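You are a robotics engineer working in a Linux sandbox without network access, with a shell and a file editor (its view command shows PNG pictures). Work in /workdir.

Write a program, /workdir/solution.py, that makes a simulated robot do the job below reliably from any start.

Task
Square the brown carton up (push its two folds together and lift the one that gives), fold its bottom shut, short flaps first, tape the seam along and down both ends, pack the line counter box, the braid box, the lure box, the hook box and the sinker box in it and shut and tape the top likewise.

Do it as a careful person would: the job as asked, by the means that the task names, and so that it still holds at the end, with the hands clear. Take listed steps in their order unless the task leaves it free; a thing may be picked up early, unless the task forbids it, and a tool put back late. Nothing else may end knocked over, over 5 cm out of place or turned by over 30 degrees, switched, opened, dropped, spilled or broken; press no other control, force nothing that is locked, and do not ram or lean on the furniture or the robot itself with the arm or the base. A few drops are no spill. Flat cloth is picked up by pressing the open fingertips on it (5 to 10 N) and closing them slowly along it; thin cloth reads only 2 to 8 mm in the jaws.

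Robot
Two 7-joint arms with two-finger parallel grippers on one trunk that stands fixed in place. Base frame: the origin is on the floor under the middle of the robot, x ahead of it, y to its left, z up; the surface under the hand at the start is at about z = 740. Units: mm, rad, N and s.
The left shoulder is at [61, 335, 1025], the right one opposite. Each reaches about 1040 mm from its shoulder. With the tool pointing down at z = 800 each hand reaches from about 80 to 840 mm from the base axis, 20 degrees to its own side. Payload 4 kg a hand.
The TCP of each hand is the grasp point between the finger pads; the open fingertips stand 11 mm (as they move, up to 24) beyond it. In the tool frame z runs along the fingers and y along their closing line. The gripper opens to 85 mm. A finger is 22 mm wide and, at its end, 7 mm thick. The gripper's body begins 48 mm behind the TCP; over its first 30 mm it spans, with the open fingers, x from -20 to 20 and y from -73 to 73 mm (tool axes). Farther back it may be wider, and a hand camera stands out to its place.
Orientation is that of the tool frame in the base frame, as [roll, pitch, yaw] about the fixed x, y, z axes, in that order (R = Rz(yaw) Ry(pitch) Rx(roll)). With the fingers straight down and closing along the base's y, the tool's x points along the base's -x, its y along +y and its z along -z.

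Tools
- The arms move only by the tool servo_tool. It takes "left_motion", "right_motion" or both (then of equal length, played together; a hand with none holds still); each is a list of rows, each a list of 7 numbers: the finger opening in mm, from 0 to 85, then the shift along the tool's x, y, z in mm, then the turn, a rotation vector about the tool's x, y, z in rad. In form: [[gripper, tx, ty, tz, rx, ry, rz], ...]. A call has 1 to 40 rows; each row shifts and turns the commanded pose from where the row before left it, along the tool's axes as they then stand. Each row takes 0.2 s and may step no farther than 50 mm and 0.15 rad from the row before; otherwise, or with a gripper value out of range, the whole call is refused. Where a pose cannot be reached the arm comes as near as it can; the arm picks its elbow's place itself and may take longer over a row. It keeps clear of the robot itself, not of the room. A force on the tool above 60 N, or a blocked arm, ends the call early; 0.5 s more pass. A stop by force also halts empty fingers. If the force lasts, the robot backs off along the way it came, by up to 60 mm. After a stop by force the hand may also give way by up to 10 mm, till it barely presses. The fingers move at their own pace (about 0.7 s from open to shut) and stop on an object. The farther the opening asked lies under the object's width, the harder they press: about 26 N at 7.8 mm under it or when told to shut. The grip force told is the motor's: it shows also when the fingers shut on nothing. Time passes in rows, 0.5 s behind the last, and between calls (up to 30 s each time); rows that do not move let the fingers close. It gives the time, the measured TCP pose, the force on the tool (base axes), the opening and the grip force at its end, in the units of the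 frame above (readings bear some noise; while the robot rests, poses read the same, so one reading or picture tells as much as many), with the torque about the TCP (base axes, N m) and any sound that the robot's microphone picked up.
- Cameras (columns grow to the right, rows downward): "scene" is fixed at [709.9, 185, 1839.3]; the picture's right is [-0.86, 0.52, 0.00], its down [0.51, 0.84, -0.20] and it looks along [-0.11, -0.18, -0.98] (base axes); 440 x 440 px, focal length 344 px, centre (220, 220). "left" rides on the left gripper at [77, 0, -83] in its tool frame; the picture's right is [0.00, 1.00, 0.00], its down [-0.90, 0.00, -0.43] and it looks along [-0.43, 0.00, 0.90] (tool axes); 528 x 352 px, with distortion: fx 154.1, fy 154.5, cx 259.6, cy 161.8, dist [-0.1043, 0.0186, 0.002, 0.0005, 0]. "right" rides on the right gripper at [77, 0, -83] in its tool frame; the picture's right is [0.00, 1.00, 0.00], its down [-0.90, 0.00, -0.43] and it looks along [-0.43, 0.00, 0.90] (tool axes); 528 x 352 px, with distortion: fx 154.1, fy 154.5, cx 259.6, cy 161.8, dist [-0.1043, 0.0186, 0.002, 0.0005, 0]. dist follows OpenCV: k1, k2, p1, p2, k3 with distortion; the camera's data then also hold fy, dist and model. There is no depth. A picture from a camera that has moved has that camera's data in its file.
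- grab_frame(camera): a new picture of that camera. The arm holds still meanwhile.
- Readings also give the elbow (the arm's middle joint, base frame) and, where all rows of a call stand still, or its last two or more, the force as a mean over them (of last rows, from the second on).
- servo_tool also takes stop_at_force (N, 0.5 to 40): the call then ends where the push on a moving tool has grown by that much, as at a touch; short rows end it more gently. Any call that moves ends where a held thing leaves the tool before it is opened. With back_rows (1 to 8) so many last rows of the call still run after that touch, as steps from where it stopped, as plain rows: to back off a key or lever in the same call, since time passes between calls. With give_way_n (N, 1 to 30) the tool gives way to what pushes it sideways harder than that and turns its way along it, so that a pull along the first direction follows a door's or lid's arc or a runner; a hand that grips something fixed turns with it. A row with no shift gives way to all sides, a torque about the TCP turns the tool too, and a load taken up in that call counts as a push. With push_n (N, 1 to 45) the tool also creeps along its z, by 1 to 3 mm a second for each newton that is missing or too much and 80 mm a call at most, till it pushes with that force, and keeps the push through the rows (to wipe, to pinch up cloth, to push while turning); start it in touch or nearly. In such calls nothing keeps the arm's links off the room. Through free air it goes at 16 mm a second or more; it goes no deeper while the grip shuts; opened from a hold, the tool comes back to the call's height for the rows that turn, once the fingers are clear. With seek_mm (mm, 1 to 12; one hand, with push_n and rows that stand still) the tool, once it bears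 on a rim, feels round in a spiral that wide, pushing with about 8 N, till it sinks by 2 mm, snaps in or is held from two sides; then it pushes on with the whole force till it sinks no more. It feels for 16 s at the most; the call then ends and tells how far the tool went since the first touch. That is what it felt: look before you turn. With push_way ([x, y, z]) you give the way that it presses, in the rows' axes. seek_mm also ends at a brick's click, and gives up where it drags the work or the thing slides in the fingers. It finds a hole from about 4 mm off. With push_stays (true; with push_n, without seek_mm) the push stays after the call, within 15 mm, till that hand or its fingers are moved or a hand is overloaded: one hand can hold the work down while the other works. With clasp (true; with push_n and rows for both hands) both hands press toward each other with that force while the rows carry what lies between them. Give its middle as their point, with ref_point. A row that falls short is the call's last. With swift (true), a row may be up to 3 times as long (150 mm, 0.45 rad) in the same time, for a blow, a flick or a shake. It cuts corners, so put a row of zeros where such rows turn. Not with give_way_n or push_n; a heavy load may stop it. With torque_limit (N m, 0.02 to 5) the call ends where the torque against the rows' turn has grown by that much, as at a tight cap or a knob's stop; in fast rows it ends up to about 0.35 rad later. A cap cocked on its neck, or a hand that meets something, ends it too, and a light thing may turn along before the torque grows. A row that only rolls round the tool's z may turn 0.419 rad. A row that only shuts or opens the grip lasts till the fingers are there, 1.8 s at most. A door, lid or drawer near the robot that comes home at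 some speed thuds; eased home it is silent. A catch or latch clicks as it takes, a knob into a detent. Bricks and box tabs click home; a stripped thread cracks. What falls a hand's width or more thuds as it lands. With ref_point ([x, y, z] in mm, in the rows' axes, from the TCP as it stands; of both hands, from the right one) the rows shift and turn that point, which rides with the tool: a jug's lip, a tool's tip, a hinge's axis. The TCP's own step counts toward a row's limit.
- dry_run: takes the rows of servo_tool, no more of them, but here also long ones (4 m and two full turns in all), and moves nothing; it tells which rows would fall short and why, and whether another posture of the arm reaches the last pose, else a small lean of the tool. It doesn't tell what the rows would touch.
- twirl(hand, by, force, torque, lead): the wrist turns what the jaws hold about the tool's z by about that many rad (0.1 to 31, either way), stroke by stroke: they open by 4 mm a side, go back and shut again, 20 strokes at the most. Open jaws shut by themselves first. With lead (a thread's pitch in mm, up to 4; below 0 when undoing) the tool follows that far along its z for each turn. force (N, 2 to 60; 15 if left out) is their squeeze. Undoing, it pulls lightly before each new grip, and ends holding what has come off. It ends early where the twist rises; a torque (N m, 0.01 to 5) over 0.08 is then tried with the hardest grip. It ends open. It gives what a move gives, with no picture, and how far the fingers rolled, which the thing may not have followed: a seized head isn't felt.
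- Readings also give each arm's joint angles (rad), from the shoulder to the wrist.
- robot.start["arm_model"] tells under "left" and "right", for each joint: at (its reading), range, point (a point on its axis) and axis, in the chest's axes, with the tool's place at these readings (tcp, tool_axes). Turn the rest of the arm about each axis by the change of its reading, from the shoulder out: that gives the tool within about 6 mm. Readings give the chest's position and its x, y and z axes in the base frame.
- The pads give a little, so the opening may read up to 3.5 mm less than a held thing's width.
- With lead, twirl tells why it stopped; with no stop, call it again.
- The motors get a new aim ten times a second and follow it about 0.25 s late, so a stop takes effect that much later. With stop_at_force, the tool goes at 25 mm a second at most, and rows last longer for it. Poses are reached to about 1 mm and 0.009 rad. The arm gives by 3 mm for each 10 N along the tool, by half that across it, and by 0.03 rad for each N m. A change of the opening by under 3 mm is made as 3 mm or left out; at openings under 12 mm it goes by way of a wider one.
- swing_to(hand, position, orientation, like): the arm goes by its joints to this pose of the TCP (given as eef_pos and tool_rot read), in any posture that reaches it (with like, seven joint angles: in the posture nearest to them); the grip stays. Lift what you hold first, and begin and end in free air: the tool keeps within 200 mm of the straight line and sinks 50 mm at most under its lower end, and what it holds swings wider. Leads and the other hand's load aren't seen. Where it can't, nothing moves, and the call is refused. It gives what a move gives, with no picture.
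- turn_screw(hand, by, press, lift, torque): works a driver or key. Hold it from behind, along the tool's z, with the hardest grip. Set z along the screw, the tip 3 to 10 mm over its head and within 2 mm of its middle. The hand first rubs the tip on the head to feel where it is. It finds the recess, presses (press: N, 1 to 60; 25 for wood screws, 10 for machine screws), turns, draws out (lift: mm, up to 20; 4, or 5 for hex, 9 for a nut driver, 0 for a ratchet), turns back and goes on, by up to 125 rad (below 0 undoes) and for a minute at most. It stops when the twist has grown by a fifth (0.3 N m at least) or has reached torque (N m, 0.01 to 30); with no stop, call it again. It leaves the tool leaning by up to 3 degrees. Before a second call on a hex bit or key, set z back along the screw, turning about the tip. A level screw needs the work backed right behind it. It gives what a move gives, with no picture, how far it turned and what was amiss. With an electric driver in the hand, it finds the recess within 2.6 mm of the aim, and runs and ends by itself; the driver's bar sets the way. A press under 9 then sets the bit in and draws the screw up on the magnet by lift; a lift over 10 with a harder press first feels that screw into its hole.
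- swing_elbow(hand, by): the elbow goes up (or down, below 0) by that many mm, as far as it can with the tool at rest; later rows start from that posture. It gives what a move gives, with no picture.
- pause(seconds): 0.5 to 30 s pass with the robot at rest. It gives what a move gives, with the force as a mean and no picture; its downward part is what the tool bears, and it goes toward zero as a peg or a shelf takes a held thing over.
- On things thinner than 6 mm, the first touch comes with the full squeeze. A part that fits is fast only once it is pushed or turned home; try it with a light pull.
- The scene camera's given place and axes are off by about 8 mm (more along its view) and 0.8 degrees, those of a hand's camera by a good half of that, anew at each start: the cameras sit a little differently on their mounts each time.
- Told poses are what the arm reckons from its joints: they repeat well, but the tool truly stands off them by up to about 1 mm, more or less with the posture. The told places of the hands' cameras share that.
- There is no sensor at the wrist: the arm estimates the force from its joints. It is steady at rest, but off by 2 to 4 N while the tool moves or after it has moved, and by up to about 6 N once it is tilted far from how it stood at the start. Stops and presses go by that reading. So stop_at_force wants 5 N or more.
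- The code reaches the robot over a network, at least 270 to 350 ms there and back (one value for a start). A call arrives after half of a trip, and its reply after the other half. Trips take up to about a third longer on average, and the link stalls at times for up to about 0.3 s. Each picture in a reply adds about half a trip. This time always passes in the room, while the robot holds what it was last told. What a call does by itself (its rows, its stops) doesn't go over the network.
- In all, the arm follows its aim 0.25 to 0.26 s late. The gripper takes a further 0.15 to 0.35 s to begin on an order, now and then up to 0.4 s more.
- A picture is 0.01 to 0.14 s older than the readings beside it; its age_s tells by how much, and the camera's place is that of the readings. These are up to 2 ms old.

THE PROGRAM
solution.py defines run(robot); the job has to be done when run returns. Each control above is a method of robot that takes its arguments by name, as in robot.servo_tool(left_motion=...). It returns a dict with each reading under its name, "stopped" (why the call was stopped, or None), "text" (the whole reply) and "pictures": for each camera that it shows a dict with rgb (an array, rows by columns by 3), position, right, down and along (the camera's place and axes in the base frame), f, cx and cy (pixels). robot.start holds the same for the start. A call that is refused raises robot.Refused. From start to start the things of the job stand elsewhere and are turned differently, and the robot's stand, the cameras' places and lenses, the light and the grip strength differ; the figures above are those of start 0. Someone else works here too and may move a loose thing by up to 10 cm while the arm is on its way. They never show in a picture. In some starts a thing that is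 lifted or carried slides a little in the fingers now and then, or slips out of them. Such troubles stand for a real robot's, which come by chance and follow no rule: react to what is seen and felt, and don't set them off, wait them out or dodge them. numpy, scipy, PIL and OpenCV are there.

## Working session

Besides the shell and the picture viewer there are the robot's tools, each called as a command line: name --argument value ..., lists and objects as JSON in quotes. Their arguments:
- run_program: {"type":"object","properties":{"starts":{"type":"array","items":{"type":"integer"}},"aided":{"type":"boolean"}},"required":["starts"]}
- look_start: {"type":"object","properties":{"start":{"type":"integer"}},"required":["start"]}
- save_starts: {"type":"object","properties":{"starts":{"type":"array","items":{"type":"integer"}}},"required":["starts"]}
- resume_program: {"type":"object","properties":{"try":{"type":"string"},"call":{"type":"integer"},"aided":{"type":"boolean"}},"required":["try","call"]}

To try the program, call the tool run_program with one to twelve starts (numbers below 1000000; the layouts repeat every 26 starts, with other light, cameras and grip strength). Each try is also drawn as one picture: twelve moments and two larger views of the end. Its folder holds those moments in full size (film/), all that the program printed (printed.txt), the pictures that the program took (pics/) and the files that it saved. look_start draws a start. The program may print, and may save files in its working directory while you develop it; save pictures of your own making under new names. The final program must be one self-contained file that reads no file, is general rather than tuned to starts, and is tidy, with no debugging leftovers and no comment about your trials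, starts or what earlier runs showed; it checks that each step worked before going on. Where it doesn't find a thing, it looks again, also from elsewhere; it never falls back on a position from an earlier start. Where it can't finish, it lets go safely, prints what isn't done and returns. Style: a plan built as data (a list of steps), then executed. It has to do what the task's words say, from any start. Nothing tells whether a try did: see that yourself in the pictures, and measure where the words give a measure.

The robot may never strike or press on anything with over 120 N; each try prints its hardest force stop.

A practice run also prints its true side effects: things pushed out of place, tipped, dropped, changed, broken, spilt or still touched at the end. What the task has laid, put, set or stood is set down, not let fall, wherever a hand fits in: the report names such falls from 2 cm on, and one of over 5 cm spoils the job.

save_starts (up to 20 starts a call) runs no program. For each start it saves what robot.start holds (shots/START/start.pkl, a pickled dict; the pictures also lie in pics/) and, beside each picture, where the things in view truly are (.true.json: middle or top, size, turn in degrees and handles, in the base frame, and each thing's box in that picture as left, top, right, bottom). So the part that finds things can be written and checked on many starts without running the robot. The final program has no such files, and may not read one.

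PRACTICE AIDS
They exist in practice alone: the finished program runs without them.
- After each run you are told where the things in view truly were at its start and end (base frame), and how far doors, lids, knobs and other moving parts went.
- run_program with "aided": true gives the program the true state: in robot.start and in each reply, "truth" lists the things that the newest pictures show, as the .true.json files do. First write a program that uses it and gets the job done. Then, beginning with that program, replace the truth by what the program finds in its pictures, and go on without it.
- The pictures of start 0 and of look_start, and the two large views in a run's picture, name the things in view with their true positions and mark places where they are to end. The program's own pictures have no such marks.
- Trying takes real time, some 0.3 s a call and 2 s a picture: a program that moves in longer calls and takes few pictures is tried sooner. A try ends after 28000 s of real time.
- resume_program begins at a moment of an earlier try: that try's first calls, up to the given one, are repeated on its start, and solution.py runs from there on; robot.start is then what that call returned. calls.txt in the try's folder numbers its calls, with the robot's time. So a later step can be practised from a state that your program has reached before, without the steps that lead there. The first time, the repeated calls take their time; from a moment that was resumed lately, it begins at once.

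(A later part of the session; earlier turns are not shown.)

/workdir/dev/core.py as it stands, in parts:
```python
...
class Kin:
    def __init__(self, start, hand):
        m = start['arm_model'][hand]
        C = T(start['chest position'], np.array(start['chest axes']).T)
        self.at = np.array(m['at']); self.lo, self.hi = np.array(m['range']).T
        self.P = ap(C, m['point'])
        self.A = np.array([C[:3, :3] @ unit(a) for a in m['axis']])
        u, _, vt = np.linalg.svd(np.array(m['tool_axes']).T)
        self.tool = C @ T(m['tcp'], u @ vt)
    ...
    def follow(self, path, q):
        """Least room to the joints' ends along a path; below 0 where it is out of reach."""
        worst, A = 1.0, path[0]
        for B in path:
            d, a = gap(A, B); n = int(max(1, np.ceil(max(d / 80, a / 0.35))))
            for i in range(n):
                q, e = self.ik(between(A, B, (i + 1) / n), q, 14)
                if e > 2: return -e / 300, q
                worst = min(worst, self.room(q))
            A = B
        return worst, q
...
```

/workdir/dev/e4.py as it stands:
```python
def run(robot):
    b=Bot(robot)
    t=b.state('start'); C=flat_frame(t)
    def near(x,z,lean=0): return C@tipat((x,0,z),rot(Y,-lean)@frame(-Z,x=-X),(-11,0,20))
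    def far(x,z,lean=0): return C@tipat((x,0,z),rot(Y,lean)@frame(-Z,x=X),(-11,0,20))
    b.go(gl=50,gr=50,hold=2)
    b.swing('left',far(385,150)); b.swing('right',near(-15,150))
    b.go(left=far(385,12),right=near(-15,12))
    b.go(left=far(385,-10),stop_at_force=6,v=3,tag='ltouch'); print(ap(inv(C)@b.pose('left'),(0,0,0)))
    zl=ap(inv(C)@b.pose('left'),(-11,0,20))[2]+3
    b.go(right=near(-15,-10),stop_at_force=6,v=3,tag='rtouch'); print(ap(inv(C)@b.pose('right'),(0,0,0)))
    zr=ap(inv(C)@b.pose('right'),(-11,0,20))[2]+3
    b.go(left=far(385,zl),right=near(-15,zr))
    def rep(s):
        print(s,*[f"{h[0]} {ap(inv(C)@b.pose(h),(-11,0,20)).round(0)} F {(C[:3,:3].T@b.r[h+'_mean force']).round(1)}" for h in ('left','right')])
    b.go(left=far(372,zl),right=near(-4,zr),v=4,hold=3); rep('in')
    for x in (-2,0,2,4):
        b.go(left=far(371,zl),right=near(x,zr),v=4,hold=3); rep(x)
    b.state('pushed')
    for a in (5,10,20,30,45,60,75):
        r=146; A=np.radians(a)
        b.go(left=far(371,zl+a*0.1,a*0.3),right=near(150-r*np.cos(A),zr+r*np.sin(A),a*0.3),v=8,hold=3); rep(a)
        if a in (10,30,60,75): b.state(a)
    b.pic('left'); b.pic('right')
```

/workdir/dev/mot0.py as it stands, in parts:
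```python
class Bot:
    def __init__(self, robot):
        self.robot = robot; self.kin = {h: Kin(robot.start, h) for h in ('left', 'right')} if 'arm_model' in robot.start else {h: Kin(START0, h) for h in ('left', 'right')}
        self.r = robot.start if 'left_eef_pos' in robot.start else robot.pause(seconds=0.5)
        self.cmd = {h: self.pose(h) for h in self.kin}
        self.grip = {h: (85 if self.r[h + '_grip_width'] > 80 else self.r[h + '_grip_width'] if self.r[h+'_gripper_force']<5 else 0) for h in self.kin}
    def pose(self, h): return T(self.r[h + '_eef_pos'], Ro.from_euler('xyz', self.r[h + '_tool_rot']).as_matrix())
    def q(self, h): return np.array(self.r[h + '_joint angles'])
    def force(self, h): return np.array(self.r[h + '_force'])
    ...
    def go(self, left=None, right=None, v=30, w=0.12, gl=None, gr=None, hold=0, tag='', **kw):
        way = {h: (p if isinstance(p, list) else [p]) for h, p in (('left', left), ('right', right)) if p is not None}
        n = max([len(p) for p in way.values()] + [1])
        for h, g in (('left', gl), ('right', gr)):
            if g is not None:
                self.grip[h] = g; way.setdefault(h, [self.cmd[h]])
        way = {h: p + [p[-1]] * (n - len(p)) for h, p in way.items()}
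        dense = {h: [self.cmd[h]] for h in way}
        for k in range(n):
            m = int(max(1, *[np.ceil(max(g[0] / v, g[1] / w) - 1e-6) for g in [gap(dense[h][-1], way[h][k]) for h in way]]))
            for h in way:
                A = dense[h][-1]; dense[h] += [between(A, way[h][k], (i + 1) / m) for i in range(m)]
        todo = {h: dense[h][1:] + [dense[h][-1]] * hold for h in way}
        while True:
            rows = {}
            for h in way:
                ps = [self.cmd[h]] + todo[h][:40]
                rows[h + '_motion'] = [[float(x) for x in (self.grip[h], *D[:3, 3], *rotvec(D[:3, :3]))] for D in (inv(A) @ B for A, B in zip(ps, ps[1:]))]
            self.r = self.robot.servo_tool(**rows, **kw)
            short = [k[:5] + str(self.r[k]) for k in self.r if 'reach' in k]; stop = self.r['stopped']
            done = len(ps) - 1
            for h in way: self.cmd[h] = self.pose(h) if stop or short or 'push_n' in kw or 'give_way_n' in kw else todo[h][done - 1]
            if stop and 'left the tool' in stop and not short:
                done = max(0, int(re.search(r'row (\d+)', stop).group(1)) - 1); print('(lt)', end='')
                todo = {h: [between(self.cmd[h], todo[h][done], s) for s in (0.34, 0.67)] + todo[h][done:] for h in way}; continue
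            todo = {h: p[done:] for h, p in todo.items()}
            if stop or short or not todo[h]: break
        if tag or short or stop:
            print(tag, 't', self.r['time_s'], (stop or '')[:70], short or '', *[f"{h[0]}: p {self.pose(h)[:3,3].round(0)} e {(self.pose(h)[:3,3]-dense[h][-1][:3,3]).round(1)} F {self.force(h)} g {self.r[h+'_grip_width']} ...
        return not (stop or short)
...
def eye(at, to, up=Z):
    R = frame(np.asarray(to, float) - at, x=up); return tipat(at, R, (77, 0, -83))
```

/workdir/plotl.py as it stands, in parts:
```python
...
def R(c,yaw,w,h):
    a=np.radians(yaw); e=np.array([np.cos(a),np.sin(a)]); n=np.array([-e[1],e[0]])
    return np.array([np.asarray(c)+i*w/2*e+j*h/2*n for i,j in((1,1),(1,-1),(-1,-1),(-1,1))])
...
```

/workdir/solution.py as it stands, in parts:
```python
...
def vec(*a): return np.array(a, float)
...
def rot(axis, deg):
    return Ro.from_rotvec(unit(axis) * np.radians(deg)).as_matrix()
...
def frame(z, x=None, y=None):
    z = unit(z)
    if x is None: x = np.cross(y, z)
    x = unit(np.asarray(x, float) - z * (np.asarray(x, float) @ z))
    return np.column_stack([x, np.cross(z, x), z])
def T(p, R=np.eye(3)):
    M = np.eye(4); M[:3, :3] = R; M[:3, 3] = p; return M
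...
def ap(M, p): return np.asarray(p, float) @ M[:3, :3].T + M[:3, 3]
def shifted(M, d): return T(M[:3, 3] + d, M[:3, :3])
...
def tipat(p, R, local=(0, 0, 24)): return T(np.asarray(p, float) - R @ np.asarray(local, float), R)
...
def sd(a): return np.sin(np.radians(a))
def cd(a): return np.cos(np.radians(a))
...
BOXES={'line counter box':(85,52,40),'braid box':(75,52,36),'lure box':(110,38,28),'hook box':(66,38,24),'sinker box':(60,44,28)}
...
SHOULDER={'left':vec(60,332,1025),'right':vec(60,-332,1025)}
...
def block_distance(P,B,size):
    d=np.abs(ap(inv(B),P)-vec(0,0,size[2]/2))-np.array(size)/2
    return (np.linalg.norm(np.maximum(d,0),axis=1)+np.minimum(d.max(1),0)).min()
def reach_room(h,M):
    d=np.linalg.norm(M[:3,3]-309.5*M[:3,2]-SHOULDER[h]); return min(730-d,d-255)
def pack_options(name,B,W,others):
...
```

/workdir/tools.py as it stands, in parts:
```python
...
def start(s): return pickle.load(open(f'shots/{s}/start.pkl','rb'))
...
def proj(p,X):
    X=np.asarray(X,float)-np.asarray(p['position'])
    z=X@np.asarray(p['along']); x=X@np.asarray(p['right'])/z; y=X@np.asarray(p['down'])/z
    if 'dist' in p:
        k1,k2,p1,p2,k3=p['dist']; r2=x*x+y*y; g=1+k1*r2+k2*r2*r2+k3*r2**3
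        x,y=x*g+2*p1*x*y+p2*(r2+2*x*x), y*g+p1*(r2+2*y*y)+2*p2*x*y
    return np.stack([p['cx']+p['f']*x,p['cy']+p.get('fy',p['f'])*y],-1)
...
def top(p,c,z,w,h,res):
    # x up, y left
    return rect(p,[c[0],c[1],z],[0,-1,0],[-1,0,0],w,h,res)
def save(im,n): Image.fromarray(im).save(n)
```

```bash
cd /workdir
cat > t_lines.py <<'E'
from tools import *
import pickle
L=pickle.load(open('layouts.pkl','rb'))
ims=[]
for s in range(26):
    p=start(s)['pictures']['scene']
    rgb=cv2.GaussianBlur(p['rgb'].astype(np.float32),(0,0),0.8)+8
    warm=np.log(rgb[...,0]/rgb[...,2])
    def samp(P):
        uv=proj(p,np.concatenate([P,np.full(P.shape[:-1]+(1,),740.)],-1)).astype(np.float32)-0.5
        return cv2.remap(warm,uv[...,0],uv[...,1],cv2.INTER_LINEAR,borderValue=np.nan)
    l=L[s]; a=np.radians(l['yaw']); c=l['o']+185*np.array([np.cos(a),np.sin(a)])
    res=[]
    for side,(t0,t1),(d0,d1) in ((1,(-200,350),(90,330)),(-1,(-130,130),(130,480))):
        best=(-9,)
        for ang in np.arange(32,58,1.):
            e=np.array([np.cos(np.radians(ang)),np.sin(np.radians(ang))]); n=side*np.array([-e[1],e[0]])
            d=np.arange(d0-20,d1+20,2.); t=np.arange(t0,t1,6.)
            w=np.minimum(samp(c+d[:,None,None]*n+t[None,:,None]*e),0.45)
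            g=np.nanmean(sum(np.clip(w[10-k:len(d)-10-k]-w[10+k:len(d)-10+k],-0.2,0.2) for k in (2,4,8)),1)
            i=np.nanargmax(g)
            if g[i]>best[0]: best=(g[i],ang,d[i+10],e,n)
        res.append(best)
    l['edge']=(c+res[0][2]*res[0][4],res[0][1]); l['leaf']=(c+res[1][2]*res[1][4],res[1][1])
    print(s,c.round(),round(l['yaw']),[(round(r[0],2),r[1],r[2]) for r in res],res[0][2]+res[1][2])
    im=top(p,(750,50),740,860,1020,1/0.3).copy(); sc=0.3
    def px(p): p=np.asarray(p,float); return np.stack([(480-p[...,1])*sc,(1260-p[...,0])*sc],-1).round().astype(np.int32)
    for r in res: cv2.polylines(im,[px([c+r[2]*r[4]+k*r[3] for k in(-300,300)])],False,(0,255,0),1)
    ims.append(im)
pickle.dump(L,open('layouts.pkl','wb'))
ims+=[ims[0]*0]*2
save(cv2.resize(np.vstack([np.hstack(ims[i:i+7]) for i in range(0,28,7)]),None,fx=0.75,fy=0.75,interpolation=cv2.INTER_AREA),'v/a.png')
E
python3 t_lines.py 2>&1 | grep -v -i warn | sed 's/np.float[0-9]*//g'; grep -h -A12 leaflet runs/030_start4/pics/*.true.json 2>/dev/null | head -20
```

```text
0 [687. 191.] 29 [((0.6), (46.0), (182.0)), ((0.38), (42.0), (290.0))] 472.0
1 [634.  85.] 31 [((0.58), (45.0), (212.0)), ((0.6), (44.0), (266.0))] 478.0
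2 [627.  29.] 15 [((0.43), (45.0), (176.0)), ((0.6), (43.0), (300.0))] 476.0
3 [513. 180.] 45 [((0.42), (42.0), (148.0)), ((0.6), (43.0), (350.0))] 498.0
4 [597. 146.] 45 [((0.6), (44.0), (176.0)), ((0.55), (43.0), (288.0))] 464.0
5 [613. 173.] 63 [((0.59), (45.0), (204.0)), ((0.46), (45.0), (252.0))] 456.0
6 [621. 273.] 40 [((0.57), (41.0), (164.0)), ((0.49), (45.0), (334.0))] 498.0
7 [668.  75.] 45 [((0.6), (45.0), (200.0)), ((0.56), (44.0), (276.0))] 476.0
8 [631. 148.] 68 [((0.6), (45.0), (204.0)), ((0.54), (44.0), (266.0))] 470.0
9 [546. 162.] 39 [((0.59), (44.0), (152.0)), ((0.6), (40.0), (326.0))] 478.0
10 [668. 146.] 45 [((0.6), (44.0), (198.0)), ((0.55), (43.0), (274.0))] 472.0
11 [680.  88.] 40 [((0.58), (44.0), (120.0)), ((0.6), (46.0), (276.0))] 396.0
12 [665.  28.] 30 [((0.58), (45.0), (218.0)), ((0.58), (43.0), (264.0))] 482.0
13 [639.  41.] 61 [((0.6), (46.0), (188.0)), ((0.6), (45.0), (284.0))] 472.0
14 [644. 121.] 43 [((0.57), (44.0), (182.0)), ((0.6), (40.0), (286.0))] 468.0
15 [668.  75.] 45 [((0.6), (45.0), (200.0)), ((0.59), (43.0), (280.0))] 480.0
16 [652. 127.] 48 [((0.41), (46.0), (126.0)), ((0.57), (42.0), (392.0))] 518.0
17 [633. 159.] 64 [((0.54), (45.0), (140.0)), ((0.6), (46.0), (352.0))] 492.0
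18 [658. 191.] 51 [((0.6), (45.0), (152.0)), ((0.56), (41.0), (296.0))] 448.0
19 [668.  75.] 45 [((0.6), (45.0), (178.0)), ((0.55), (43.0), (292.0))] 470.0
20 [619.  91.] 52 [((0.57), (43.0), (248.0)), ((0.6), (37.0), (222.0))] 470.0
21 [701. 141.] 56 [((0.38), (54.0), (124.0)), ((0.58), (44.0), (378.0))] 502.0
22 [641. 162.] 28 [((0.6), (45.0), (222.0)), ((0.57), (44.0), (252.0))] 474.0
23 [548. 171.] 54 [((0.53), (44.0), (134.0)), ((0.58), (42.0), (342.0))] 476.0
24 [645.  24.] 36 [((0.6), (45.0), (158.0)), ((0.6), (45.0), (326.0))] 484.0
25 [708. 209.] 51 [((0.6), (45.0), (192.0)), ((0.46), (42.0), (250.0))] 442.0
```

View /workdir/v/a.png

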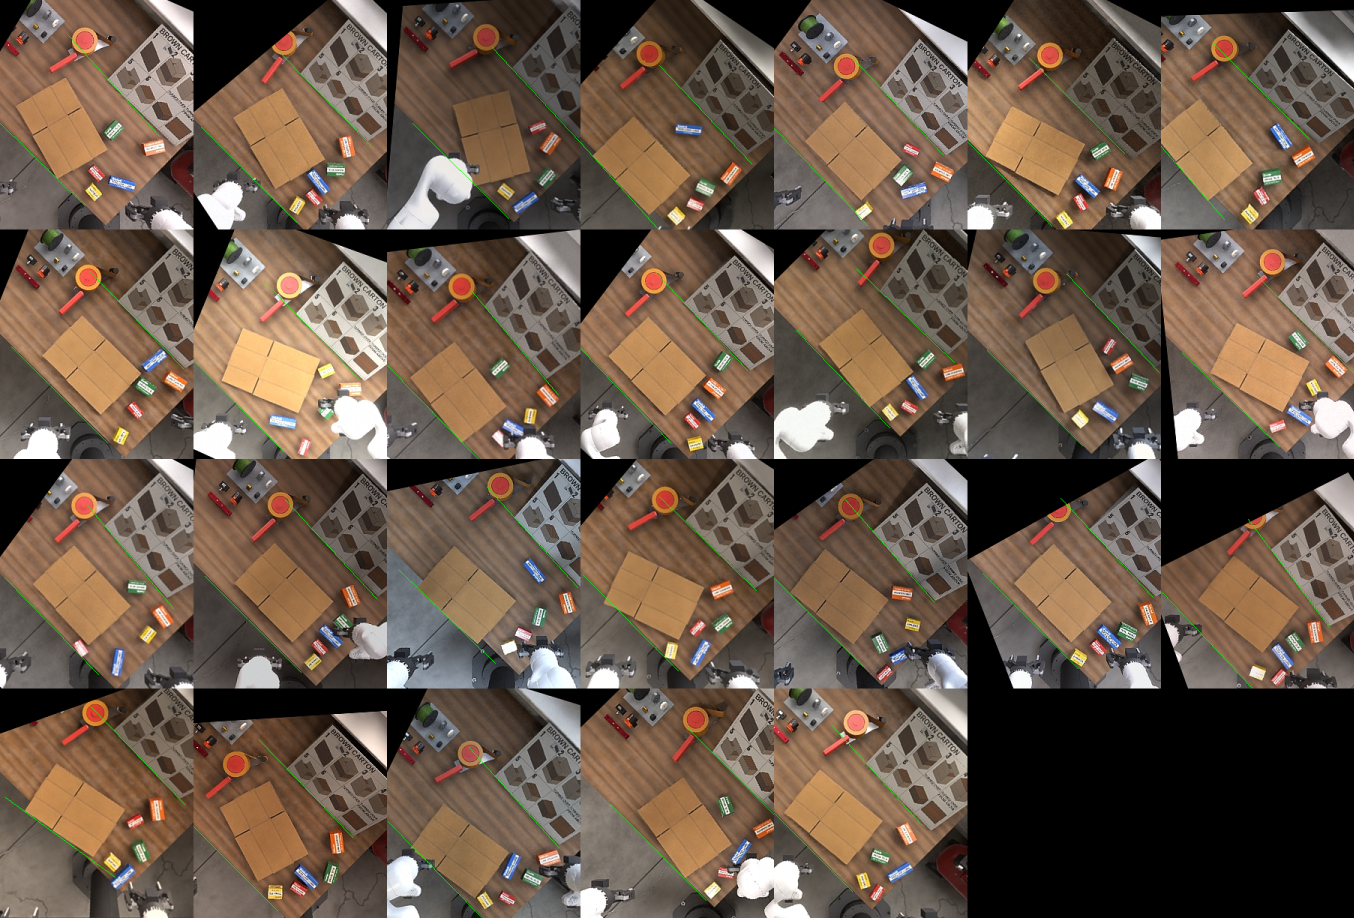

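```bash
cd /workdir && sed -i 's/np.arange(32,58,1.)/np.arange(41,49,1.)/' t_lines.py && python3 t_lines.py >/dev/null 2>&1; cat > t_flat.py <<'E'
import pickle,numpy as np
from solution import *
import plotl
L=pickle.load(open('layouts.pkl','rb'))
L[8]['gun']=(945,120,-47); L[22]['gun']=(850,385,-50)
def outline(c,yaw,w,h,n=12):
    q=plotl.R(c,yaw,w,h); return np.concatenate([np.linspace(q[i],q[(i+1)%4],n) for i in range(4)])
def dist(P,C,x0,x1,hw):
    q=(P-C[:2,3])@C[:2,:2]; d=np.abs(q-[(x0+x1)/2,0])-[(x1-x0)/2,hw]
    return (np.linalg.norm(np.maximum(d,0),axis=1)+np.minimum(d.max(1),0)).min()
res={}
for s in range(26):
    l=L[s]; P=np.concatenate([outline(c,y,*sz[:2]) for c,y,sz in l['boxes'].values()]+[outline(l['gun'][:2],l['gun'][2],126,22)])
    def ev(dx,dy,da):
        C=T((*l['o'],740),rot(Z,l['yaw']))@T((185+dx,dy,0),rot(Z,da))@T((-185,0,0))
        far=lambda x,lean:C@tipat((x,0,6),rot(Y,lean)@frame(-Z,x=X),(-11,0,20))
        e,a=l['edge']; n=np.array([sd(a),-cd(a)])
        return dict(near=dist(P,C,-26,0,33),farc=dist(P,C,370,400,33),foot=dist(P,C,0,370,127),r0=reach_room('left',far(378,-20)),r1=min(reach_room('left',far(263,14)),reach_room('left',far(242,22))),
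          rr=reach_room('right',C@tipat((270,0,90),frame((sd(25),0,-cd(25)),x=-Y))),edge=min((ap(C,[[0,51,0],[390,51,0]])[:,:2]-e)@n))
    def bad(v): return max(6-v['near'],6-v['farc'],6-v['foot'],8-v['r0'],8-v['r1'],8-v['rr'],15-v['edge'])
    v0=ev(0,0,0); best=None
    G=sorted([(np.hypot(dx,dy)+2.5*abs(da),dx,dy,da) for dx in range(-80,81,10) for dy in range(-100,141,10) for da in range(-20,41,5)])
    for c,dx,dy,da in G:
        v=ev(dx,dy,da)
        if best is None or bad(v)<best[0]: best=(bad(v),dx,dy,da)
        if bad(v)<=0: break
    res[s]=best
    print(s,{k:round(x) for k,x in v0.items()},'->',round(best[0]),best[1:])
E
python3 t_flat.py | tr -d "'{},:"
```

```text
0 near 0 farc 40 foot 20 r0 17 r1 -65 rr -39 edge 79 -> 11 (-60 90 20)
1 near -8 farc 47 foot 7 r0 47 r1 -23 rr 67 edge 118 -> -1 (0 50 0)
2 near -10 farc 132 foot 16 r0 18 r1 -63 rr 102 edge 39 -> 0 (0 30 25)
3 near 28 farc 175 foot 45 r0 204 r1 141 rr 93 edge 86 -> -22 (0 0 0)
4 near 17 farc 43 foot 17 r0 116 r1 56 rr 58 edge 121 -> -11 (0 0 0)
5 near 5 farc 150 foot 25 r0 130 r1 90 rr 25 edge 92 -> -2 (0 -10 0)
6 near 70 farc 118 foot 54 r0 99 r1 20 rr -47 edge 110 -> -2 (-60 10 0)
7 near 29 farc 29 foot 5 r0 30 r1 -23 rr 45 edge 149 -> 0 (-10 20 5)
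8 near 22 farc 221 foot 3 r0 116 r1 87 rr 25 edge 77 -> -7 (10 0 0)
9 near 28 farc 105 foot 40 r0 161 r1 93 rr 84 edge 85 -> -22 (0 0 0)
10 near 14 farc 25 foot 14 r0 46 r1 -15 rr 4 edge 143 -> 0 (0 40 0)
11 near 20 farc 169 foot 5 r0 15 r1 -46 rr 29 edge 56 -> -2 (-10 30 10)
12 near -4 farc 60 foot 19 r0 -2 r1 -68 rr 73 edge 121 -> -2 (0 60 15)
13 near 2 farc 205 foot 14 r0 71 r1 47 rr 81 edge 86 -> -4 (0 10 0)
14 near 66 farc 61 foot 9 r0 62 r1 2 rr 38 edge 128 -> -7 (0 0 5)
15 near 14 farc 36 foot 40 r0 30 r1 -23 rr 45 edge 149 -> -5 (0 10 10)
16 near 55 farc 229 foot 75 r0 63 r1 8 rr 28 edge 68 -> -6 (-10 0 0)
17 near 3 farc 199 foot 18 r0 110 r1 73 rr 18 edge 25 -> 0 (0 -10 0)
18 near 18 farc 104 foot 15 r0 70 r1 12 rr -17 edge 80 -> -1 (-20 40 -15)
19 near 14 farc 41 foot 32 r0 30 r1 -23 rr 45 edge 127 -> -5 (0 10 10)
20 near 5 farc 88 foot 0 r0 91 r1 47 rr 74 edge 166 -> -3 (10 0 5)
21 near 44 farc 196 foot 29 r0 28 r1 -18 rr -22 edge 21 -> 4 (-20 30 -5)
22 near 7 farc 75 foot 21 r0 55 r1 -24 rr 14 edge 119 -> -2 (-10 30 5)
23 near 4 farc 147 foot 0 r0 181 r1 130 rr 76 edge 48 -> -4 (10 0 0)
24 near 22 farc 111 foot 31 r0 23 r1 -35 rr 92 edge 79 -> 0 (-20 40 0)
25 near 16 farc 125 foot 31 r0 22 r1 -39 rr -67 edge 120 -> 12 (-50 100 5)
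```

```bash
cd /workdir && cat > t_spot.py <<'E'
import pickle,numpy as np
from solution import *
import plotl
L=pickle.load(open('layouts.pkl','rb'))
L[8]['gun']=(905,122,-47); L[22]['gun']=(850,385,-50)
def dist(P,W,hx,hy):
    d=np.abs((np.asarray(P)[:,:2]-W[:2,3])@W[:2,:2])-[hx,hy]
    return (np.linalg.norm(np.maximum(d,0),axis=1)+np.minimum(d.max(1),0)).min()
S={}
for s in range(26):
    l=L[s]; C=np.array([c for c,y,sz in l['boxes'].values()]); best=(-1e9,)
    for x in range(500,720,10):
      for y in range(-20,280,10):
        for yaw in (78,85,92):
            W=T((x,y,792),rot(Z,yaw)); q=plotl.R((x,y),yaw,228,158)
            e,a=l['edge']; edge=((q-e)@[sd(a),-cd(a)]).min(); e,a=l['leaf']; leaf=-((q-e)@[sd(a),-cd(a)]).max()
            rr=730-np.linalg.norm(ap(W,(-85,-40,300))-SHOULDER['right'])
            m=(edge-12,leaf-30,dist(C,W,114,79)-80,rr-5)
            sc=sum(min(v,0)*3 for v in m)+sum(min(v,25) for v in m)-abs(yaw-85)/2-0.02*np.hypot(x-600,y-80)
            if sc>best[0]: best=(sc,x,y,yaw,m)
    W=T((*best[1:3],792),rot(Z,best[3])); S[s]=best[1:4]; out=[]
    P={k:T((*c,740),rot(Z,y)) for k,(c,y,sz) in l['boxes'].items()}; left=[k for k in BOXES if k in P]
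    for k in list(left):
        left.remove(k)
        o=pack_options(k,P[k],W,[(P[j],BOXES[j]) for j in left]+[(shifted(W,-52*Z),(228,158,180))])[0]
        out.append(f"{o[1][0]}{o[4][0]}:{o[4][4]}/{o[4][5]}/{o[4][6]}")
    x,y,a=l['gun']; u=vec(cd(a),sd(a),0); c=vec(x,y,768); g=[]
    for phi in (35,45,55,62):
        w=c+35*u-309.5*(u*sd(phi)-Z*cd(phi)); line=np.linspace(SHOULDER['left'],w,30)
        g.append(f"{730-np.linalg.norm(w-SHOULDER['left']):.0f}/{block_distance(line,shifted(W,-52*Z),(228,158,225))-45:.0f}")
    dl=[d for d in range(0,60,2) if np.linalg.norm(c-55*u-309.5*(vec(cd(a+d),sd(a+d),0)*cd(23)-Z*sd(23))-SHOULDER['left'])<728]
    print(s,best[1:4],np.round(best[4]).astype(int),*out,'| gun',*g,'d',dl[0] if dl else None)
for s in S: L[s]['spot']=S[s]
pickle.dump(L,open('layouts.pkl','wb'))
E
python3 t_spot.py
```

```text
0 (630, 140, 92) [ 28 122 -20  -4] l-20:22/24/39 r10:29/15/2 l-10:29/11/39 l10:9/10/36 l-20:21/12/54 | gun -104/43 -84/54 -70/69 -65/79 d 8
1 (610, 100, 85) [ 38 130  30  45] r0:16/27/62 r10:19/24/43 l-20:13/7/60 l10:21/9/36 l-20:21/12/53 | gun -43/17 -7/3 19/10 32/19 d 0
2 (650, 60, 85) [ 25 142  33  29] r0:16/27/56 l10:19/24/95 l-30:24/10/33 r30:14/9/7 l-30:7/11/27 | gun -118/77 -95/89 -79/103 -72/114 d 8
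3 (510, 130, 85) [ 35 151  27 111] r-10:19/26/75 l10:19/12/157 l-20:13/10/39 l20:25/9/126 l0:14/14/115 | gun -26/56 -1/62 16/70 22/77 d 0
4 (610, 130, 85) [ 50 103  26  30] r0:16/27/43 l10:19/20/160 l-10:29/11/51 l30:14/7/37 l-10:31/13/44 | gun 27/46 53/53 71/67 77/78 d 0
5 (600, 150, 85) [65 81 31 27] l-10:19/26/98 l10:19/24/55 l0:16/12/51 l20:25/9/58 l0:14/14/46 | gun -19/28 6/29 23/39 30/50 d 0
6 (570, 210, 78) [ 35 167  25  25] l-20:22/24/85 l10:19/11/173 l-30:24/10/31 l20:25/9/108 l0:14/14/87 | gun -78/19 -59/15 -46/21 -42/30 d 4
7 (630, 70, 85) [ 31 135  26  42] r-10:19/26/39 r10:19/23/47 l-30:24/10/52 r30:14/9/20 l-20:21/12/29 | gun -39/72 -11/80 10/94 18/104 d 0
8 (600, 130, 85) [ 49 110  27  38] r0:16/27/50 l10:19/24/63 l0:16/13/45 l20:25/9/51 l-10:31/13/48 | gun -25/13 5/-5 28/3 37/12 d 0
9 (590, 190, 78) [ 21 157   6  22] r0:16/27/11 l20:13/6/135 l0:16/12/75 l20:25/9/84 l0:14/14/65 | gun -8/14 16/2 33/5 39/16 d 0
10 (620, 140, 78) [ 28 142  27  27] l-10:19/17/32 r20:22/22/46 l-10:29/11/42 l20:25/9/41 l-20:21/12/39 | gun -32/43 -6/48 13/61 21/72 d 0
11 (690, 40, 78) [20 78 14 13] r0:16/27/33 r30:24/16/84 l-30:24/10/-23 r30:26/9/-2 r30:9/11/8 | gun -165/24 -129/16 -102/19 -88/26 d 4
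12 (640, 70, 85) [ 25 147  25  34] r0:16/19/58 r10:19/24/40 l-30:24/10/44 r30:14/9/12 l-30:7/11/38 | gun -30/78 -1/88 20/102 29/112 d 0
13 (650, 90, 78) [ 22 153  26  27] r0:16/27/35 r20:22/22/55 l-30:24/10/25 r30:26/9/14 r30:9/11/26 | gun -126/13 -95/-2 -72/-4 -62/5 d 0
14 (620, 110, 85) [ 26 128  28  32] r0:16/25/49 r20:22/22/67 l-20:13/10/53 l10:9/10/34 l-20:21/12/46 | gun -45/46 -17/51 3/62 12/72 d 0
15 (630, 70, 85) [ 31 137  34  42] r-10:19/26/39 r10:19/17/47 l-30:24/10/53 l0:6/5/20 l-20:21/12/29 | gun -46/73 -17/82 3/95 12/105 d 0
16 (650, 60, 85) [ 26 178  33  29] r0:16/27/56 r10:19/24/39 r10:9/11/-19 r30:14/9/7 l-30:7/11/27 | gun -161/22 -131/19 -109/31 -99/43 d 12
17 (670, 70, 85) [ 84 100   6   7] r0:16/27/36 l10:19/24/88 l-30:24/10/16 r30:14/9/-14 l-30:7/11/10 | gun -117/105 -98/120 -86/137 -82/149 d 12
18 (630, 120, 85) [37 95  4 18] r0:16/27/36 l10:19/24/140 l-20:13/10/47 l10:9/10/28 l-20:21/12/39 | gun -63/64 -39/74 -22/87 -16/98 d 0
19 (640, 50, 85) [ 30 128  25  42] r-10:19/26/44 r10:19/8/52 l-30:24/10/40 r30:14/9/20 l-30:7/11/34 | gun -49/76 -19/88 2/100 12/110 d 0
20 (600, 90, 85) [88 70 30 59] r-10:19/24/47 l10:19/19/109 l-10:29/11/48 l10:9/10/44 l-10:31/13/43 | gun 4/26 37/22 61/36 72/46 d 0
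21 (680, 70, 78) [  5 182   2   9] r0:16/27/24 l10:19/24/57 l-30:24/10/-7 r30:26/9/-4 r30:9/11/7 | gun -187/62 -163/72 -146/85 -139/95 d 28
22 (640, 80, 85) [133  30  29  29] r0:16/27/52 l10:19/24/117 l-30:24/7/46 l10:9/10/6 l-30:7/11/39 | gun 13/206 30/225 40/244 42/256 d 0
23 (600, 150, 85) [ 39 125  26  27] l-10:19/26/42 l10:19/24/124 l0:16/13/51 l20:25/9/58 l0:14/14/46 | gun -12/40 5/48 16/62 19/73 d 0
24 (670, 60, 78) [ 10 175  11  22] r0:16/27/37 r20:22/22/56 l-30:24/10/0 r30:26/9/9 r30:9/11/20 | gun -108/12 -71/-19 -44/-32 -31/-23 d 0
25 (620, 180, 78) [ 10 126  -3   4] l-30:25/24/46 l10:19/24/117 l0:16/13/46 l20:25/8/55 l-10:31/13/40 | gun -117/16 -95/8 -80/12 -74/22 d 10
```

```bash
cd /workdir && mkdir -p src
cat > src/10_geometry.py <<'E'
"""Square a flat carton, shut and tape its bottom, pack five boxes and shut and tape its top.

Lengths are in mm, angles in degrees unless they are joint angles, and poses are 4 x 4
matrices in the base frame.  The job is the list PLAN at the end of this file.
"""
import itertools
import re

import cv2
import numpy as np
from scipy.spatial.transform import Rotation

HANDS = ('left', 'right')
TABLE = 740.0
X, Y, Z = np.eye(3)


class Trouble(Exception):
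    """A step could not be done."""


# ---------------------------------------------------------------- geometry

def vec(*values):
    return np.array(values, float)


def unit(v):
    return np.asarray(v, float) / np.linalg.norm(v)


def sin(degrees):
    return np.sin(np.radians(degrees))


def cos(degrees):
    return np.cos(np.radians(degrees))


def from_rotvec(v):
    return cv2.Rodrigues(np.asarray(v, float))[0]


def to_rotvec(R):
    return Rotation.from_matrix(R).as_rotvec()


def turn(axis, degrees):
    return from_rotvec(axis * np.radians(degrees))


def frame(z, x):
    """The rotation whose z axis is z and whose x axis is as near to x as it can be."""
    z = unit(z)
    x = unit(x - z * (x @ z))
    return np.column_stack([x, np.cross(z, x), z])


def pose(place=(0, 0, 0), rotation=np.eye(3)):
    M = np.eye(4)
    M[:3, :3], M[:3, 3] = rotation, place
    return M


def upright(x, y, z, yaw):
    return pose((x, y, z), turn(Z, yaw))


def yaw_of(M):
    return np.degrees(np.arctan2(M[1, 0], M[0, 0]))


def inverse(M):
    return pose(-M[:3, :3].T @ M[:3, 3], M[:3, :3].T)


def apply(M, points):
    return np.asarray(points, float) @ M[:3, :3].T + M[:3, 3]


def raised(M, height):
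    return pose(M[:3, 3] + height * Z, M[:3, :3])


def between(A, B, share):
    step = to_rotvec(A[:3, :3].T @ B[:3, :3])
    return pose(A[:3, 3] + share * (B[:3, 3] - A[:3, 3]), A[:3, :3] @ from_rotvec(share * step))


def apart(A, B):
    """Distance and angle between two poses."""
    angle = np.linalg.norm(to_rotvec(A[:3, :3].T @ B[:3, :3]))
    return np.linalg.norm(B[:3, 3] - A[:3, 3]), np.degrees(angle)


def in_steps(A, B, shift, angle):
    """How many steps of at most this shift and angle lead from A to B."""
    distance, turned = apart(A, B)
    return int(max(1, np.ceil(max(distance / shift, turned / angle) - 1e-6)))


def block(M, x, y, z):
    """A cuboid that spans these ranges in the frame M, as its middle's pose and half sizes."""
    low, high = np.array([x, y, z], float).T
    return M @ pose((low + high) / 2), np.abs(high - low) / 2


def rod(a, b, radius):
    M = pose(a, frame(b - a, vec(0.1, 0.2, 1)))
    return block(M, (-radius, radius), (-radius, radius), (0, np.linalg.norm(b - a)))


def distances(points, blocks):
    """Each point's distance from the nearest block, below 0 inside one."""
    nearest = np.full(len(points), 999.0)
    for M, half in blocks:
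        out = np.abs((points - M[:3, 3]) @ M[:3, :3]) - half
        nearest = np.minimum(nearest, np.linalg.norm(np.maximum(out, 0), axis=1) + np.minimum(out.max(1), 0))
    return nearest


def outline(blocks, count=7):
    """Points along the edges of blocks."""
    steps = np.linspace(-1, 1, count)
    edges = np.array([np.roll((t, a, b), k) for t in steps for a in (-1, 1) for b in (-1, 1) for k in range(3)])
    return np.concatenate([apply(M, edges * half) for M, half in blocks] + [np.empty((0, 3))])

E
cat > src/20_arms.py <<'E'

# ---------------------------------------------------------------- the arms

WRIST = 309.5                 # from the wrist's centre to the TCP
LENS = vec(77, 0, -83)        # the hand camera in the tool frame
DOWN = frame(-Z, X)


def tip(opening):
    """How far the fingertips stand beyond the TCP."""
    return 24 - 57 * (1 - np.sqrt(1 - (opening / 114 - 0.11) ** 2))


def hand_at(place, rotation, point):
    """The tool pose that brings this point of the hand to a place."""
    return pose(place - rotation @ np.asarray(point, float), rotation)


def hand_on(place, normal, rotation, opening=0):
    """The tool pose in which the fingertips' nearest edge touches a surface."""
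    stand_off = 11 * abs(normal @ rotation[:, 0]) + (opening / 2 + 7) * abs(normal @ rotation[:, 1])
    return hand_at(place + stand_off * normal, rotation, (0, 0, tip(opening)))


def camera_at(place, target, up=Z):
    return hand_at(place, frame(target - place, up), LENS)


def hand_points(opening):
    """Points on the hand's outline in the tool frame."""
    half, end = opening / 2, tip(opening)
    lower, upper = min(half + 33, 73), 63 + opening / 9
    finger = [(11, half, end), (11, half + 7, end), (11, half + 8, 5), (11, half + 9, -12), (18, half + 12, -18),
              (18, lower, -21), (18, (lower + upper) / 2, -50), (18, upper, -78), (20, 15, -48)]
    fittings = [(88, 13, -82), (99, 13, -100), (-56, 22, -80), (-56, 22, -116), (84, 47, -140), (84, 47, -162)]
    return np.array([(sx * x, sy * y, z) for x, y, z in finger for sx in (1, -1) for sy in (1, -1)]
                    + [(x, sy * y, z) for x, y, z in fittings for sy in (1, -1)]
                    + [(39 * cos(a), 39 * sin(a), -s) for s in range(100, 290, 30) for a in range(0, 360, 45)], float)


class Chain:
    """Kinematics of one arm."""

    def __init__(self, start, hand):
        model = start['arm_model'][hand]
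        chest = pose(start['chest position'], np.array(start['chest axes']).T)
        self.zero = np.array(model['at'])
        self.low, self.high = np.array(model['range']).T
        self.points = apply(chest, model['point'])
        self.axes = np.array([chest[:3, :3] @ unit(axis) for axis in model['axis']])
        x, _, z = np.array(model['tool_axes'])
        self.tool = chest @ pose(model['tcp'], frame(z, x))
        self.shoulder = self.points[1]

    def forward(self, q):
        """The tool's pose, and each joint's place and axis."""
        R, shift = np.eye(3), np.zeros(3)
        points, axes = np.empty((7, 3)), np.empty((7, 3))
        for i in range(7):
            points[i], axes[i] = R @ self.points[i] + shift, R @ self.axes[i]
            R = R @ from_rotvec(self.axes[i] * (q[i] - self.zero[i]))
            shift = points[i] - R @ self.points[i]
        return pose(shift, R) @ self.tool, points, axes

    def solve(self, goal, q, rounds, centring=0.0):
        """Joint angles near q that reach the goal, or None."""
        low, high = self.low + 0.03, self.high - 0.03
        for k in range(rounds):
            M, points, axes = self.forward(q)
            error = np.r_[(goal[:3, 3] - M[:3, 3]) / 300, to_rotvec(goal[:3, :3] @ M[:3, :3].T)]
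            if np.linalg.norm(error) < 1e-3 and (k > 8 or not centring):
                break
            J = np.vstack([np.cross(axes, M[:3, 3] - points).T / 300, axes.T])
            pull = -centring * ((2 * q - low - high) / (high - low)) ** 5 * (np.arange(7) != 3)
            for _ in range(2):
                step = pull + J.T @ np.linalg.solve(J @ J.T + 1e-3 * np.eye(6), error - J @ pull)
                stuck = ((q >= high) & (step > 0)) | ((q <= low) & (step < 0))
                if not stuck.any():
                    break
                J = J * ~stuck
            q = np.clip(q + step * min(1, 0.4 / (np.abs(step).max() + 1e-9)), low, high)
        return q if np.linalg.norm(error) < 7e-3 else None

    def follow(self, path, q):
        """The postures along a path, or None where it leaves the arm's reach."""
        track = [q]
        for A, B in zip(path, path[1:]):
            count = in_steps(A, B, 60, 18)
            for i in range(count):
                q = self.solve(between(A, B, (i + 1) / count), q, 16)
                if q is None:
                    return None
                track.append(q)
        return np.array(track)

    def ease(self, track):
        """A mark for postures: high for joints far from their ends and an elbow held up."""
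        room = np.minimum(track - self.low, self.high - track).min()
        elbow = min(self.forward(q)[1][3, 2] for q in track[::3])
        return min(room, 0.35) + (min(elbow, 1250) - 1250) / 1000

    def postures(self, path, now):
        """Postures at the start of a path from which it can be followed, the best first."""
        seeds = [vec(a, 0.8, -a, 1.2, b, c, d) for a in (-0.5, 0.5) for b, c in ((0, 1), (0, -1), (1.8, 1), (-1.8, 1))
                 for d in (-1.8, 1.8)]
        found = []
        for seed in [now] + seeds:
            q = self.solve(path[0], seed, 60, centring=0.1)
            if q is not None and q[1] > -0.3 and all(np.abs(q - other).max() > 0.3 for _, other in found):
                track = self.follow(path, q)
                if track is not None:
                    found.append((self.ease(track) - 0.02 * np.abs(q - now).max(), q))
        return [q for _, q in sorted(found, key=lambda item: -item[0])]

    def spare_reach(self, *poses):
        """How much farther the arm could stretch at the worst of these tool poses."""
        return min(728 - np.linalg.norm(M[:3, 3] - WRIST * M[:3, 2] - self.shoulder) for M in poses)


class Arms:
    """Moves the two arms and keeps what they last told."""

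    def __init__(self, robot, obstacles):
        self.robot, self.obstacles = robot, obstacles
        self.chain = {hand: Chain(robot.start, hand) for hand in HANDS}
        self.told = robot.start
        self.aim = {hand: self.pose(hand) for hand in HANDS}
        self.opening = dict.fromkeys(HANDS, 85)
        self.load = dict.fromkeys(HANDS, ())      # blocks in the tool frame of what each hand carries
        self.heard = ''

    def pose(self, hand):
        return pose(self.told[hand + '_eef_pos'], Rotation.from_euler('xyz', self.told[hand + '_tool_rot']).as_matrix())

    def joints(self, hand):
        return np.array(self.told[hand + '_joint angles'])

    def force(self, hand):
        return np.array(self.told[hand + '_force'])

    def width(self, hand):
        return self.told[hand + '_grip_width']

    def body(self, hand):
        """Blocks that hold the arm, its hand and its load."""
        M, joints = self.pose(hand), self.chain[hand].forward(self.joints(hand))[1]
        half = self.width(hand) / 2
        return [rod(joints[1], joints[3], 55), rod(joints[3], joints[5], 50),
                block(M, (-45, 45), (-45, 45), (-WRIST - 45, -80)), block(M, (-56, 99), (-30, 30), (-162, -85)),
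                block(M, (-20, 20), (-72, 72), (-85, -15)),
                block(M, (-11, 11), (half, half + 9), (-15, 22)), block(M, (-11, 11), (-half - 9, -half), (-15, 22)),
                *[(M @ B, size) for B, size in self.load[hand]]]

    def note(self, reply):
        self.told = reply
        self.heard += ''.join(re.findall(r'heard:(.*)', reply['text']))

    def wait(self, seconds):
        for left in np.arange(seconds, 0, -30):
            self.note(self.robot.pause(seconds=float(min(left, 30))))

    def rows(self, hand, poses):
        steps = [inverse(A) @ B for A, B in zip([self.aim[hand]] + poses, poses)]
        return [[float(v) for v in (self.opening[hand], *S[:3, 3], *to_rotvec(S[:3, :3]))] for S in steps]

    def go(self, speed=150, spin=34, rest=0, guard=None, **ways):
        """Lead the named hands through poses together, at mm/s and degrees/s.  False if it ended early."""
        ways = {hand: way if isinstance(way, list) else [way] for hand, way in ways.items()}
        plan = {hand: [self.aim[hand]] for hand in ways}
        for k in range(max(map(len, ways.values()))):
            legs = {hand: (plan[hand][-1], way[min(k, len(way) - 1)]) for hand, way in ways.items()}
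            count = max(in_steps(*leg, speed / 5, spin / 5) for leg in legs.values())
            for hand, leg in legs.items():
                plan[hand] += [between(*leg, (i + 1) / count) for i in range(count)]
        plan = {hand: poses[1:] + poses[-1:] * rest for hand, poses in plan.items()}
        options = {'stop_at_force': guard} if guard else {}
        while all(plan.values()):
            self.note(self.robot.servo_tool(
                **{hand + '_motion': self.rows(hand, poses[:40]) for hand, poses in plan.items()}, **options))
            stop, short = self.told['stopped'], any('reach' in key for key in self.told)
            for hand, poses in plan.items():
                self.aim[hand] = self.pose(hand) if stop or short else poses[:40][-1]
            if not stop and not short:
                plan = {hand: poses[40:] for hand, poses in plan.items()}
            elif not short and 'left the tool' in stop and not any(self.load[hand] for hand in plan):
                # fingers that only push lose touch now and then, which is no reason to stop
                row = max(0, int(re.search(r'row (\d+)', stop).group(1)) - 1)
                plan = {hand: [between(self.aim[hand], poses[row], s) for s in (0.34, 0.67)] + poses[row:]
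                        for hand, poses in plan.items()}
            else:
                return False
        return True

    def move(self, **how):
        """As go, for a move that has to run to its end."""
        if not self.go(**how):
            raise Trouble('a move ended early (%s)' % (self.told['stopped'] or 'out of reach'))

    def grip(self, **openings):
        self.opening.update(openings)
        self.go(rest=4, **{hand: self.aim[hand] for hand in openings})

    def reaches(self, hand, path):
        """Whether the robot itself can follow a path from its present posture."""
        poses = [self.aim[hand]] + path
        legs = [i + 1 for i in range(len(path))]
        length = np.cumsum([apart(poses[i - 1], poses[i]) for i in legs], axis=0)
        count = min(40, int(((length[:, 0] < 3900) & (length[:, 1] < 700)).sum()))
        reply = self.robot.dry_run(**{hand + '_motion': self.rows(hand, path[:count])})
        return not any('reach' in key for key in reply)

    def clear(self, hand, track):
        """Whether arm, hand and load keep off everything in these postures, as far as the two ends do."""
        blocks = self.obstacles() + self.body(HANDS[1 - HANDS.index(hand)])
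        shape = np.vstack([hand_points(self.opening[hand]), outline(self.load[hand], 4)])
        room = []
        for q in track:
            M, joints, _ = self.chain[hand].forward(q)
            arm = np.vstack([np.linspace(joints[2], joints[3], 4), np.linspace(joints[3], joints[5], 7)])
            room.append(min(distances(apply(M, shape), blocks).min(), distances(arm, blocks).min() - 48))
        return min(room) >= min(25, room[0] - 3, max(room[-1] - 3, 0))

    def travel(self, hand, path, by=()):
        """Bring a hand through free air to the start of a path, in a posture that suits all of the path."""
        goal = path[0]
        if self.glide(hand, path, by) or self.swing(hand, path):
            return
        for lead in ([raised(goal, 90)], *([M] for M in by)):
            if self.swing(hand, lead + path) and self.glide(hand, path, ()):
                return
        for M in (raised(self.aim[hand], 90), *by):
            if (self.glide(hand, [M], (), -1) or self.swing(hand, [M])) and self.swing(hand, path):
                return
        if not self.glide(hand, path, by, -1):
            raise Trouble('the %s arm finds no way to %s' % (hand, goal[:3, 3].round()))

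    def glide(self, hand, path, by, ease=0.1):
        """Go to the start of a path in the present posture, if that is good for it."""
        chain, start, goal = self.chain[hand], self.aim[hand], path[0]
        top = max(start[2, 3], goal[2, 3])
        over = [[raised(M, top + extra - M[2, 3]) for M in (start, goal)] for extra in (0, 60, 130)]
        for via in ([], *over, *([M] for M in by)):
            lead = chain.follow([start] + via + [goal], self.joints(hand))
            if lead is None or not self.clear(hand, lead):
                continue
            rest = chain.follow(path, lead[-1])
            if rest is not None and chain.ease(rest) > ease and self.reaches(hand, via + path):
                return self.go(**{hand: via + [goal]}, speed=220, spin=40)
        return False

    def swing(self, hand, path):
        """Go to the start of a path by the joints, into a posture that is good for it."""
        goal = path[0]
        for q in self.chain[hand].postures(path, self.joints(hand))[:4]:
            if not self.clear(hand, np.linspace(self.joints(hand), q, 25)):
                continue
            try:
                self.note(self.robot.swing_to(
                    hand=hand, position=goal[:3, 3].tolist(), like=q.tolist(),
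                    orientation=Rotation.from_matrix(goal[:3, :3]).as_euler('xyz').tolist()))
            except self.robot.Refused:
                continue
            self.aim[hand] = self.pose(hand) if self.told['stopped'] else goal
            if self.told['stopped']:
                return False
            if self.reaches(hand, path):
                return True
        return False

E
cat > dev/e22.py <<'E'
def run(robot):
    r=robot.dry_run(left_motion=[[85,0,0,100,0,0,0],[85,0,0,0,0,0,1.0]]); print({k:v for k,v in r.items() if k!='pictures'})
    r=robot.dry_run(left_motion=[[85,0,0,100,0,0,0],[85,900,0,0,0,0,0]]); print({k:v for k,v in r.items() if k!='pictures'})
E
grep -h -i -B1 -A3 "dry" runs/*/printed.txt | head -10; grep -l dry_run runs/*/calls.txt
```

```text
runs/004_start4/calls.txt
```

```bash
cd /workdir && grep -n -A3 dry runs/004_start4/solution.py | cut -c1-200 | head; grep -n -i "reach\|short" runs/004_start4/printed.txt | cut -c1-400 | head -5; python3 - <<'E'
import pickle
d=pickle.load(open('shots/0/start.pkl','rb')); print(d.keys()); print({k:(v if k!='rgb' else v.shape) for k,v in d['pictures']['left'].items()})
print(d['arm_model']['left'])
E
grep -h -o '"name": "red tape gun".\{0,300\}' -r runs/*/pics/*.json shots/*/pics/*.true.json | head -3; grep -n "gun" runs/00[4-7]*/printed.txt | cut -c1-300 | head -3
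```

```text
22:        d=robot.dry_run(left_motion=rr[:40]); print(d['text'] if isinstance(d,dict) else d)
23-        r=robot.servo_tool(left_motion=rr[:40])
24-        print(r['text']); print(r.keys()); print(r['pictures'].keys())
25-        r=robot.grab_frame(camera='left'); print(r.keys())
2:left hand would fall short: row 8, 9, 10, 11, 12, 13, 14, 15, 16, 17, 18, 19, 20, 21, 22, 23, 24 (row 8: joint 6, 7 at its end (1 is at the shoulder); short by 6.0 mm and 0.07 rad; another posture of the arm reaches the last pose)
12:left hand out of reach, approached as far as the arm can: row 8 (row 8: joint 6, 7 at its end (1 is at the shoulder); short by 6.0 mm and 0.07 rad)
24:dict_keys(['stopped', 'text', 'time_s', 'left_eef_pos', 'left_tool_rot', 'left_force', 'left_moment', 'left_grip_width', 'left_gripper_force', 'left_joint angles', 'left_elbow', 'left hand out of reach, approached as far as the arm can', 'right_eef_pos', 'right_tool_rot', 'right_force', 'right_moment', 'right_grip_width', 'right_gripper_force', 'right_joint angles', 'right_elbow', "left joints 
28:left hand would fall short: row 1, 2, 3, 4, 5, 6, 7, 8, 9, 10, 11, 12, 13, 14, 15, 16 (row 1: joint 6, 7 at its end (1 is at the shoulder); short by 19.0 mm and 0.122 rad; another posture of the arm reaches the last pose)
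38:left hand out of reach, approached as far as the arm can: row 1 (row 1: joint 6, 7 at its end (1 is at the shoulder); short by 19.0 mm and 0.122 rad)
dict_keys(['stopped', 'text', 'time_s', 'left_eef_pos', 'left_tool_rot', 'left_force', 'left_moment', 'left_grip_width', 'left_gripper_force', 'left_joint angles', 'left_elbow', 'right_eef_pos', 'right_tool_rot', 'right_force', 'right_moment', 'right_grip_width', 'right_gripper_force', 'right_joint angles', 'right_elbow', 'chest position', 'chest axes', 'pictures', 'arm_model'])
{'position': array([ 436.7,  401.7, 1105.9]), 'right': array([-8.0e-04,  1.0e+00, -1.7e-03]), 'down': array([0.9031, 0.0015, 0.4295]), 'along': array([ 0.4295, -0.0012, -0.9031]), 'f': 154.1, 'cx': 259.6, 'cy': 161.8, 'fy': 154.5, 'dist': array([-0.1043,  0.0186,  0.002 ,  0.0005,  0.    ]), 'model': 'radial', 'age_s': 0.114, 'rgb': (352, 528, 3)}
{'at': [0.13631, 0.39532, 0.43947, 1.46381, -0.16965, 1.32261, -2.82708], 'range': [[-3.05433, 3.05433], [-2.19911, 2.19911], [-3.05433, 3.05433], [0.03491, 2.53073], [-3.05433, 3.05433], [-2.04204, 2.04204], [-3.05433, 3.05433]], 'point': [[60.0, 330.0, -128.4], [60.7, 335.3, 0.0], [141.9, 330.6, 194.2], [223.8, 313.6, 387.3], [417.5, 370.2, 334.5], [515.1, 401.8, 308.3], [514.7, 401.6, 140.8]], 'axis': [[0.0, 0.0, -1.0], [0.1359, 0.9907, 0.0], [0.3816, -0.0524, 0.9229], [-0.266, 0.9499, 0.1639], [0.9209, 0.3006, -0.248], [-0.3103, 0.9506, 0.0003], [-0.0024, -0.0005, -1.0]], 'slides': [False, False, False, False, False, False, False], 'tcp': [514.4, 401.5, -1.2], 'tool_axes': [[-1.0, -0.0009, 0.0024], [-0.001, 1.0, -0.0005], [-0.0024, -0.0005, -1.0]]}
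runs/004_start4/printed.txt:27:[{'name': 'line counter box', 'centre': [513.0, -251.0, 760.0], 'size': [85.0, 52.0, 40.0], 'yaw': 64.0, 'tilt': 0, 'foot_top_z': [740.0, 780.0]}, {'name': 'brown carton inside', 'top': [619.0, 230.0, 818.0], 'size': [208.0, 138.0], 'yaw': -135.0}, {'name': 'braid box'
runs/004_start4/printed.txt:53:[{'name': 'line counter box', 'centre': [513.0, -251.0, 760.0], 'size': [85.0, 52.0, 40.0], 'yaw': 64.0, 'tilt': 0, 'foot_top_z': [740.0, 780.0]}, {'name': 'brown carton inside', 'top': [619.0, 230.0, 818.0], 'size': [208.0, 138.0], 'yaw': -135.0}, {'name': 'braid box'
runs/004_start4/printed.txt:79:[{'name': 'line counter box', 'centre': [513.0, -251.0, 760.0], 'size': [85.0, 52.0, 40.0], 'yaw': 64.0, 'tilt': 0, 'foot_top_z': [740.0, 780.0]}, {'name': 'brown carton inside', 'top': [619.0, 230.0, 818.0], 'size': [208.0, 138.0], 'yaw': -135.0}, {'name': 'braid box'
```

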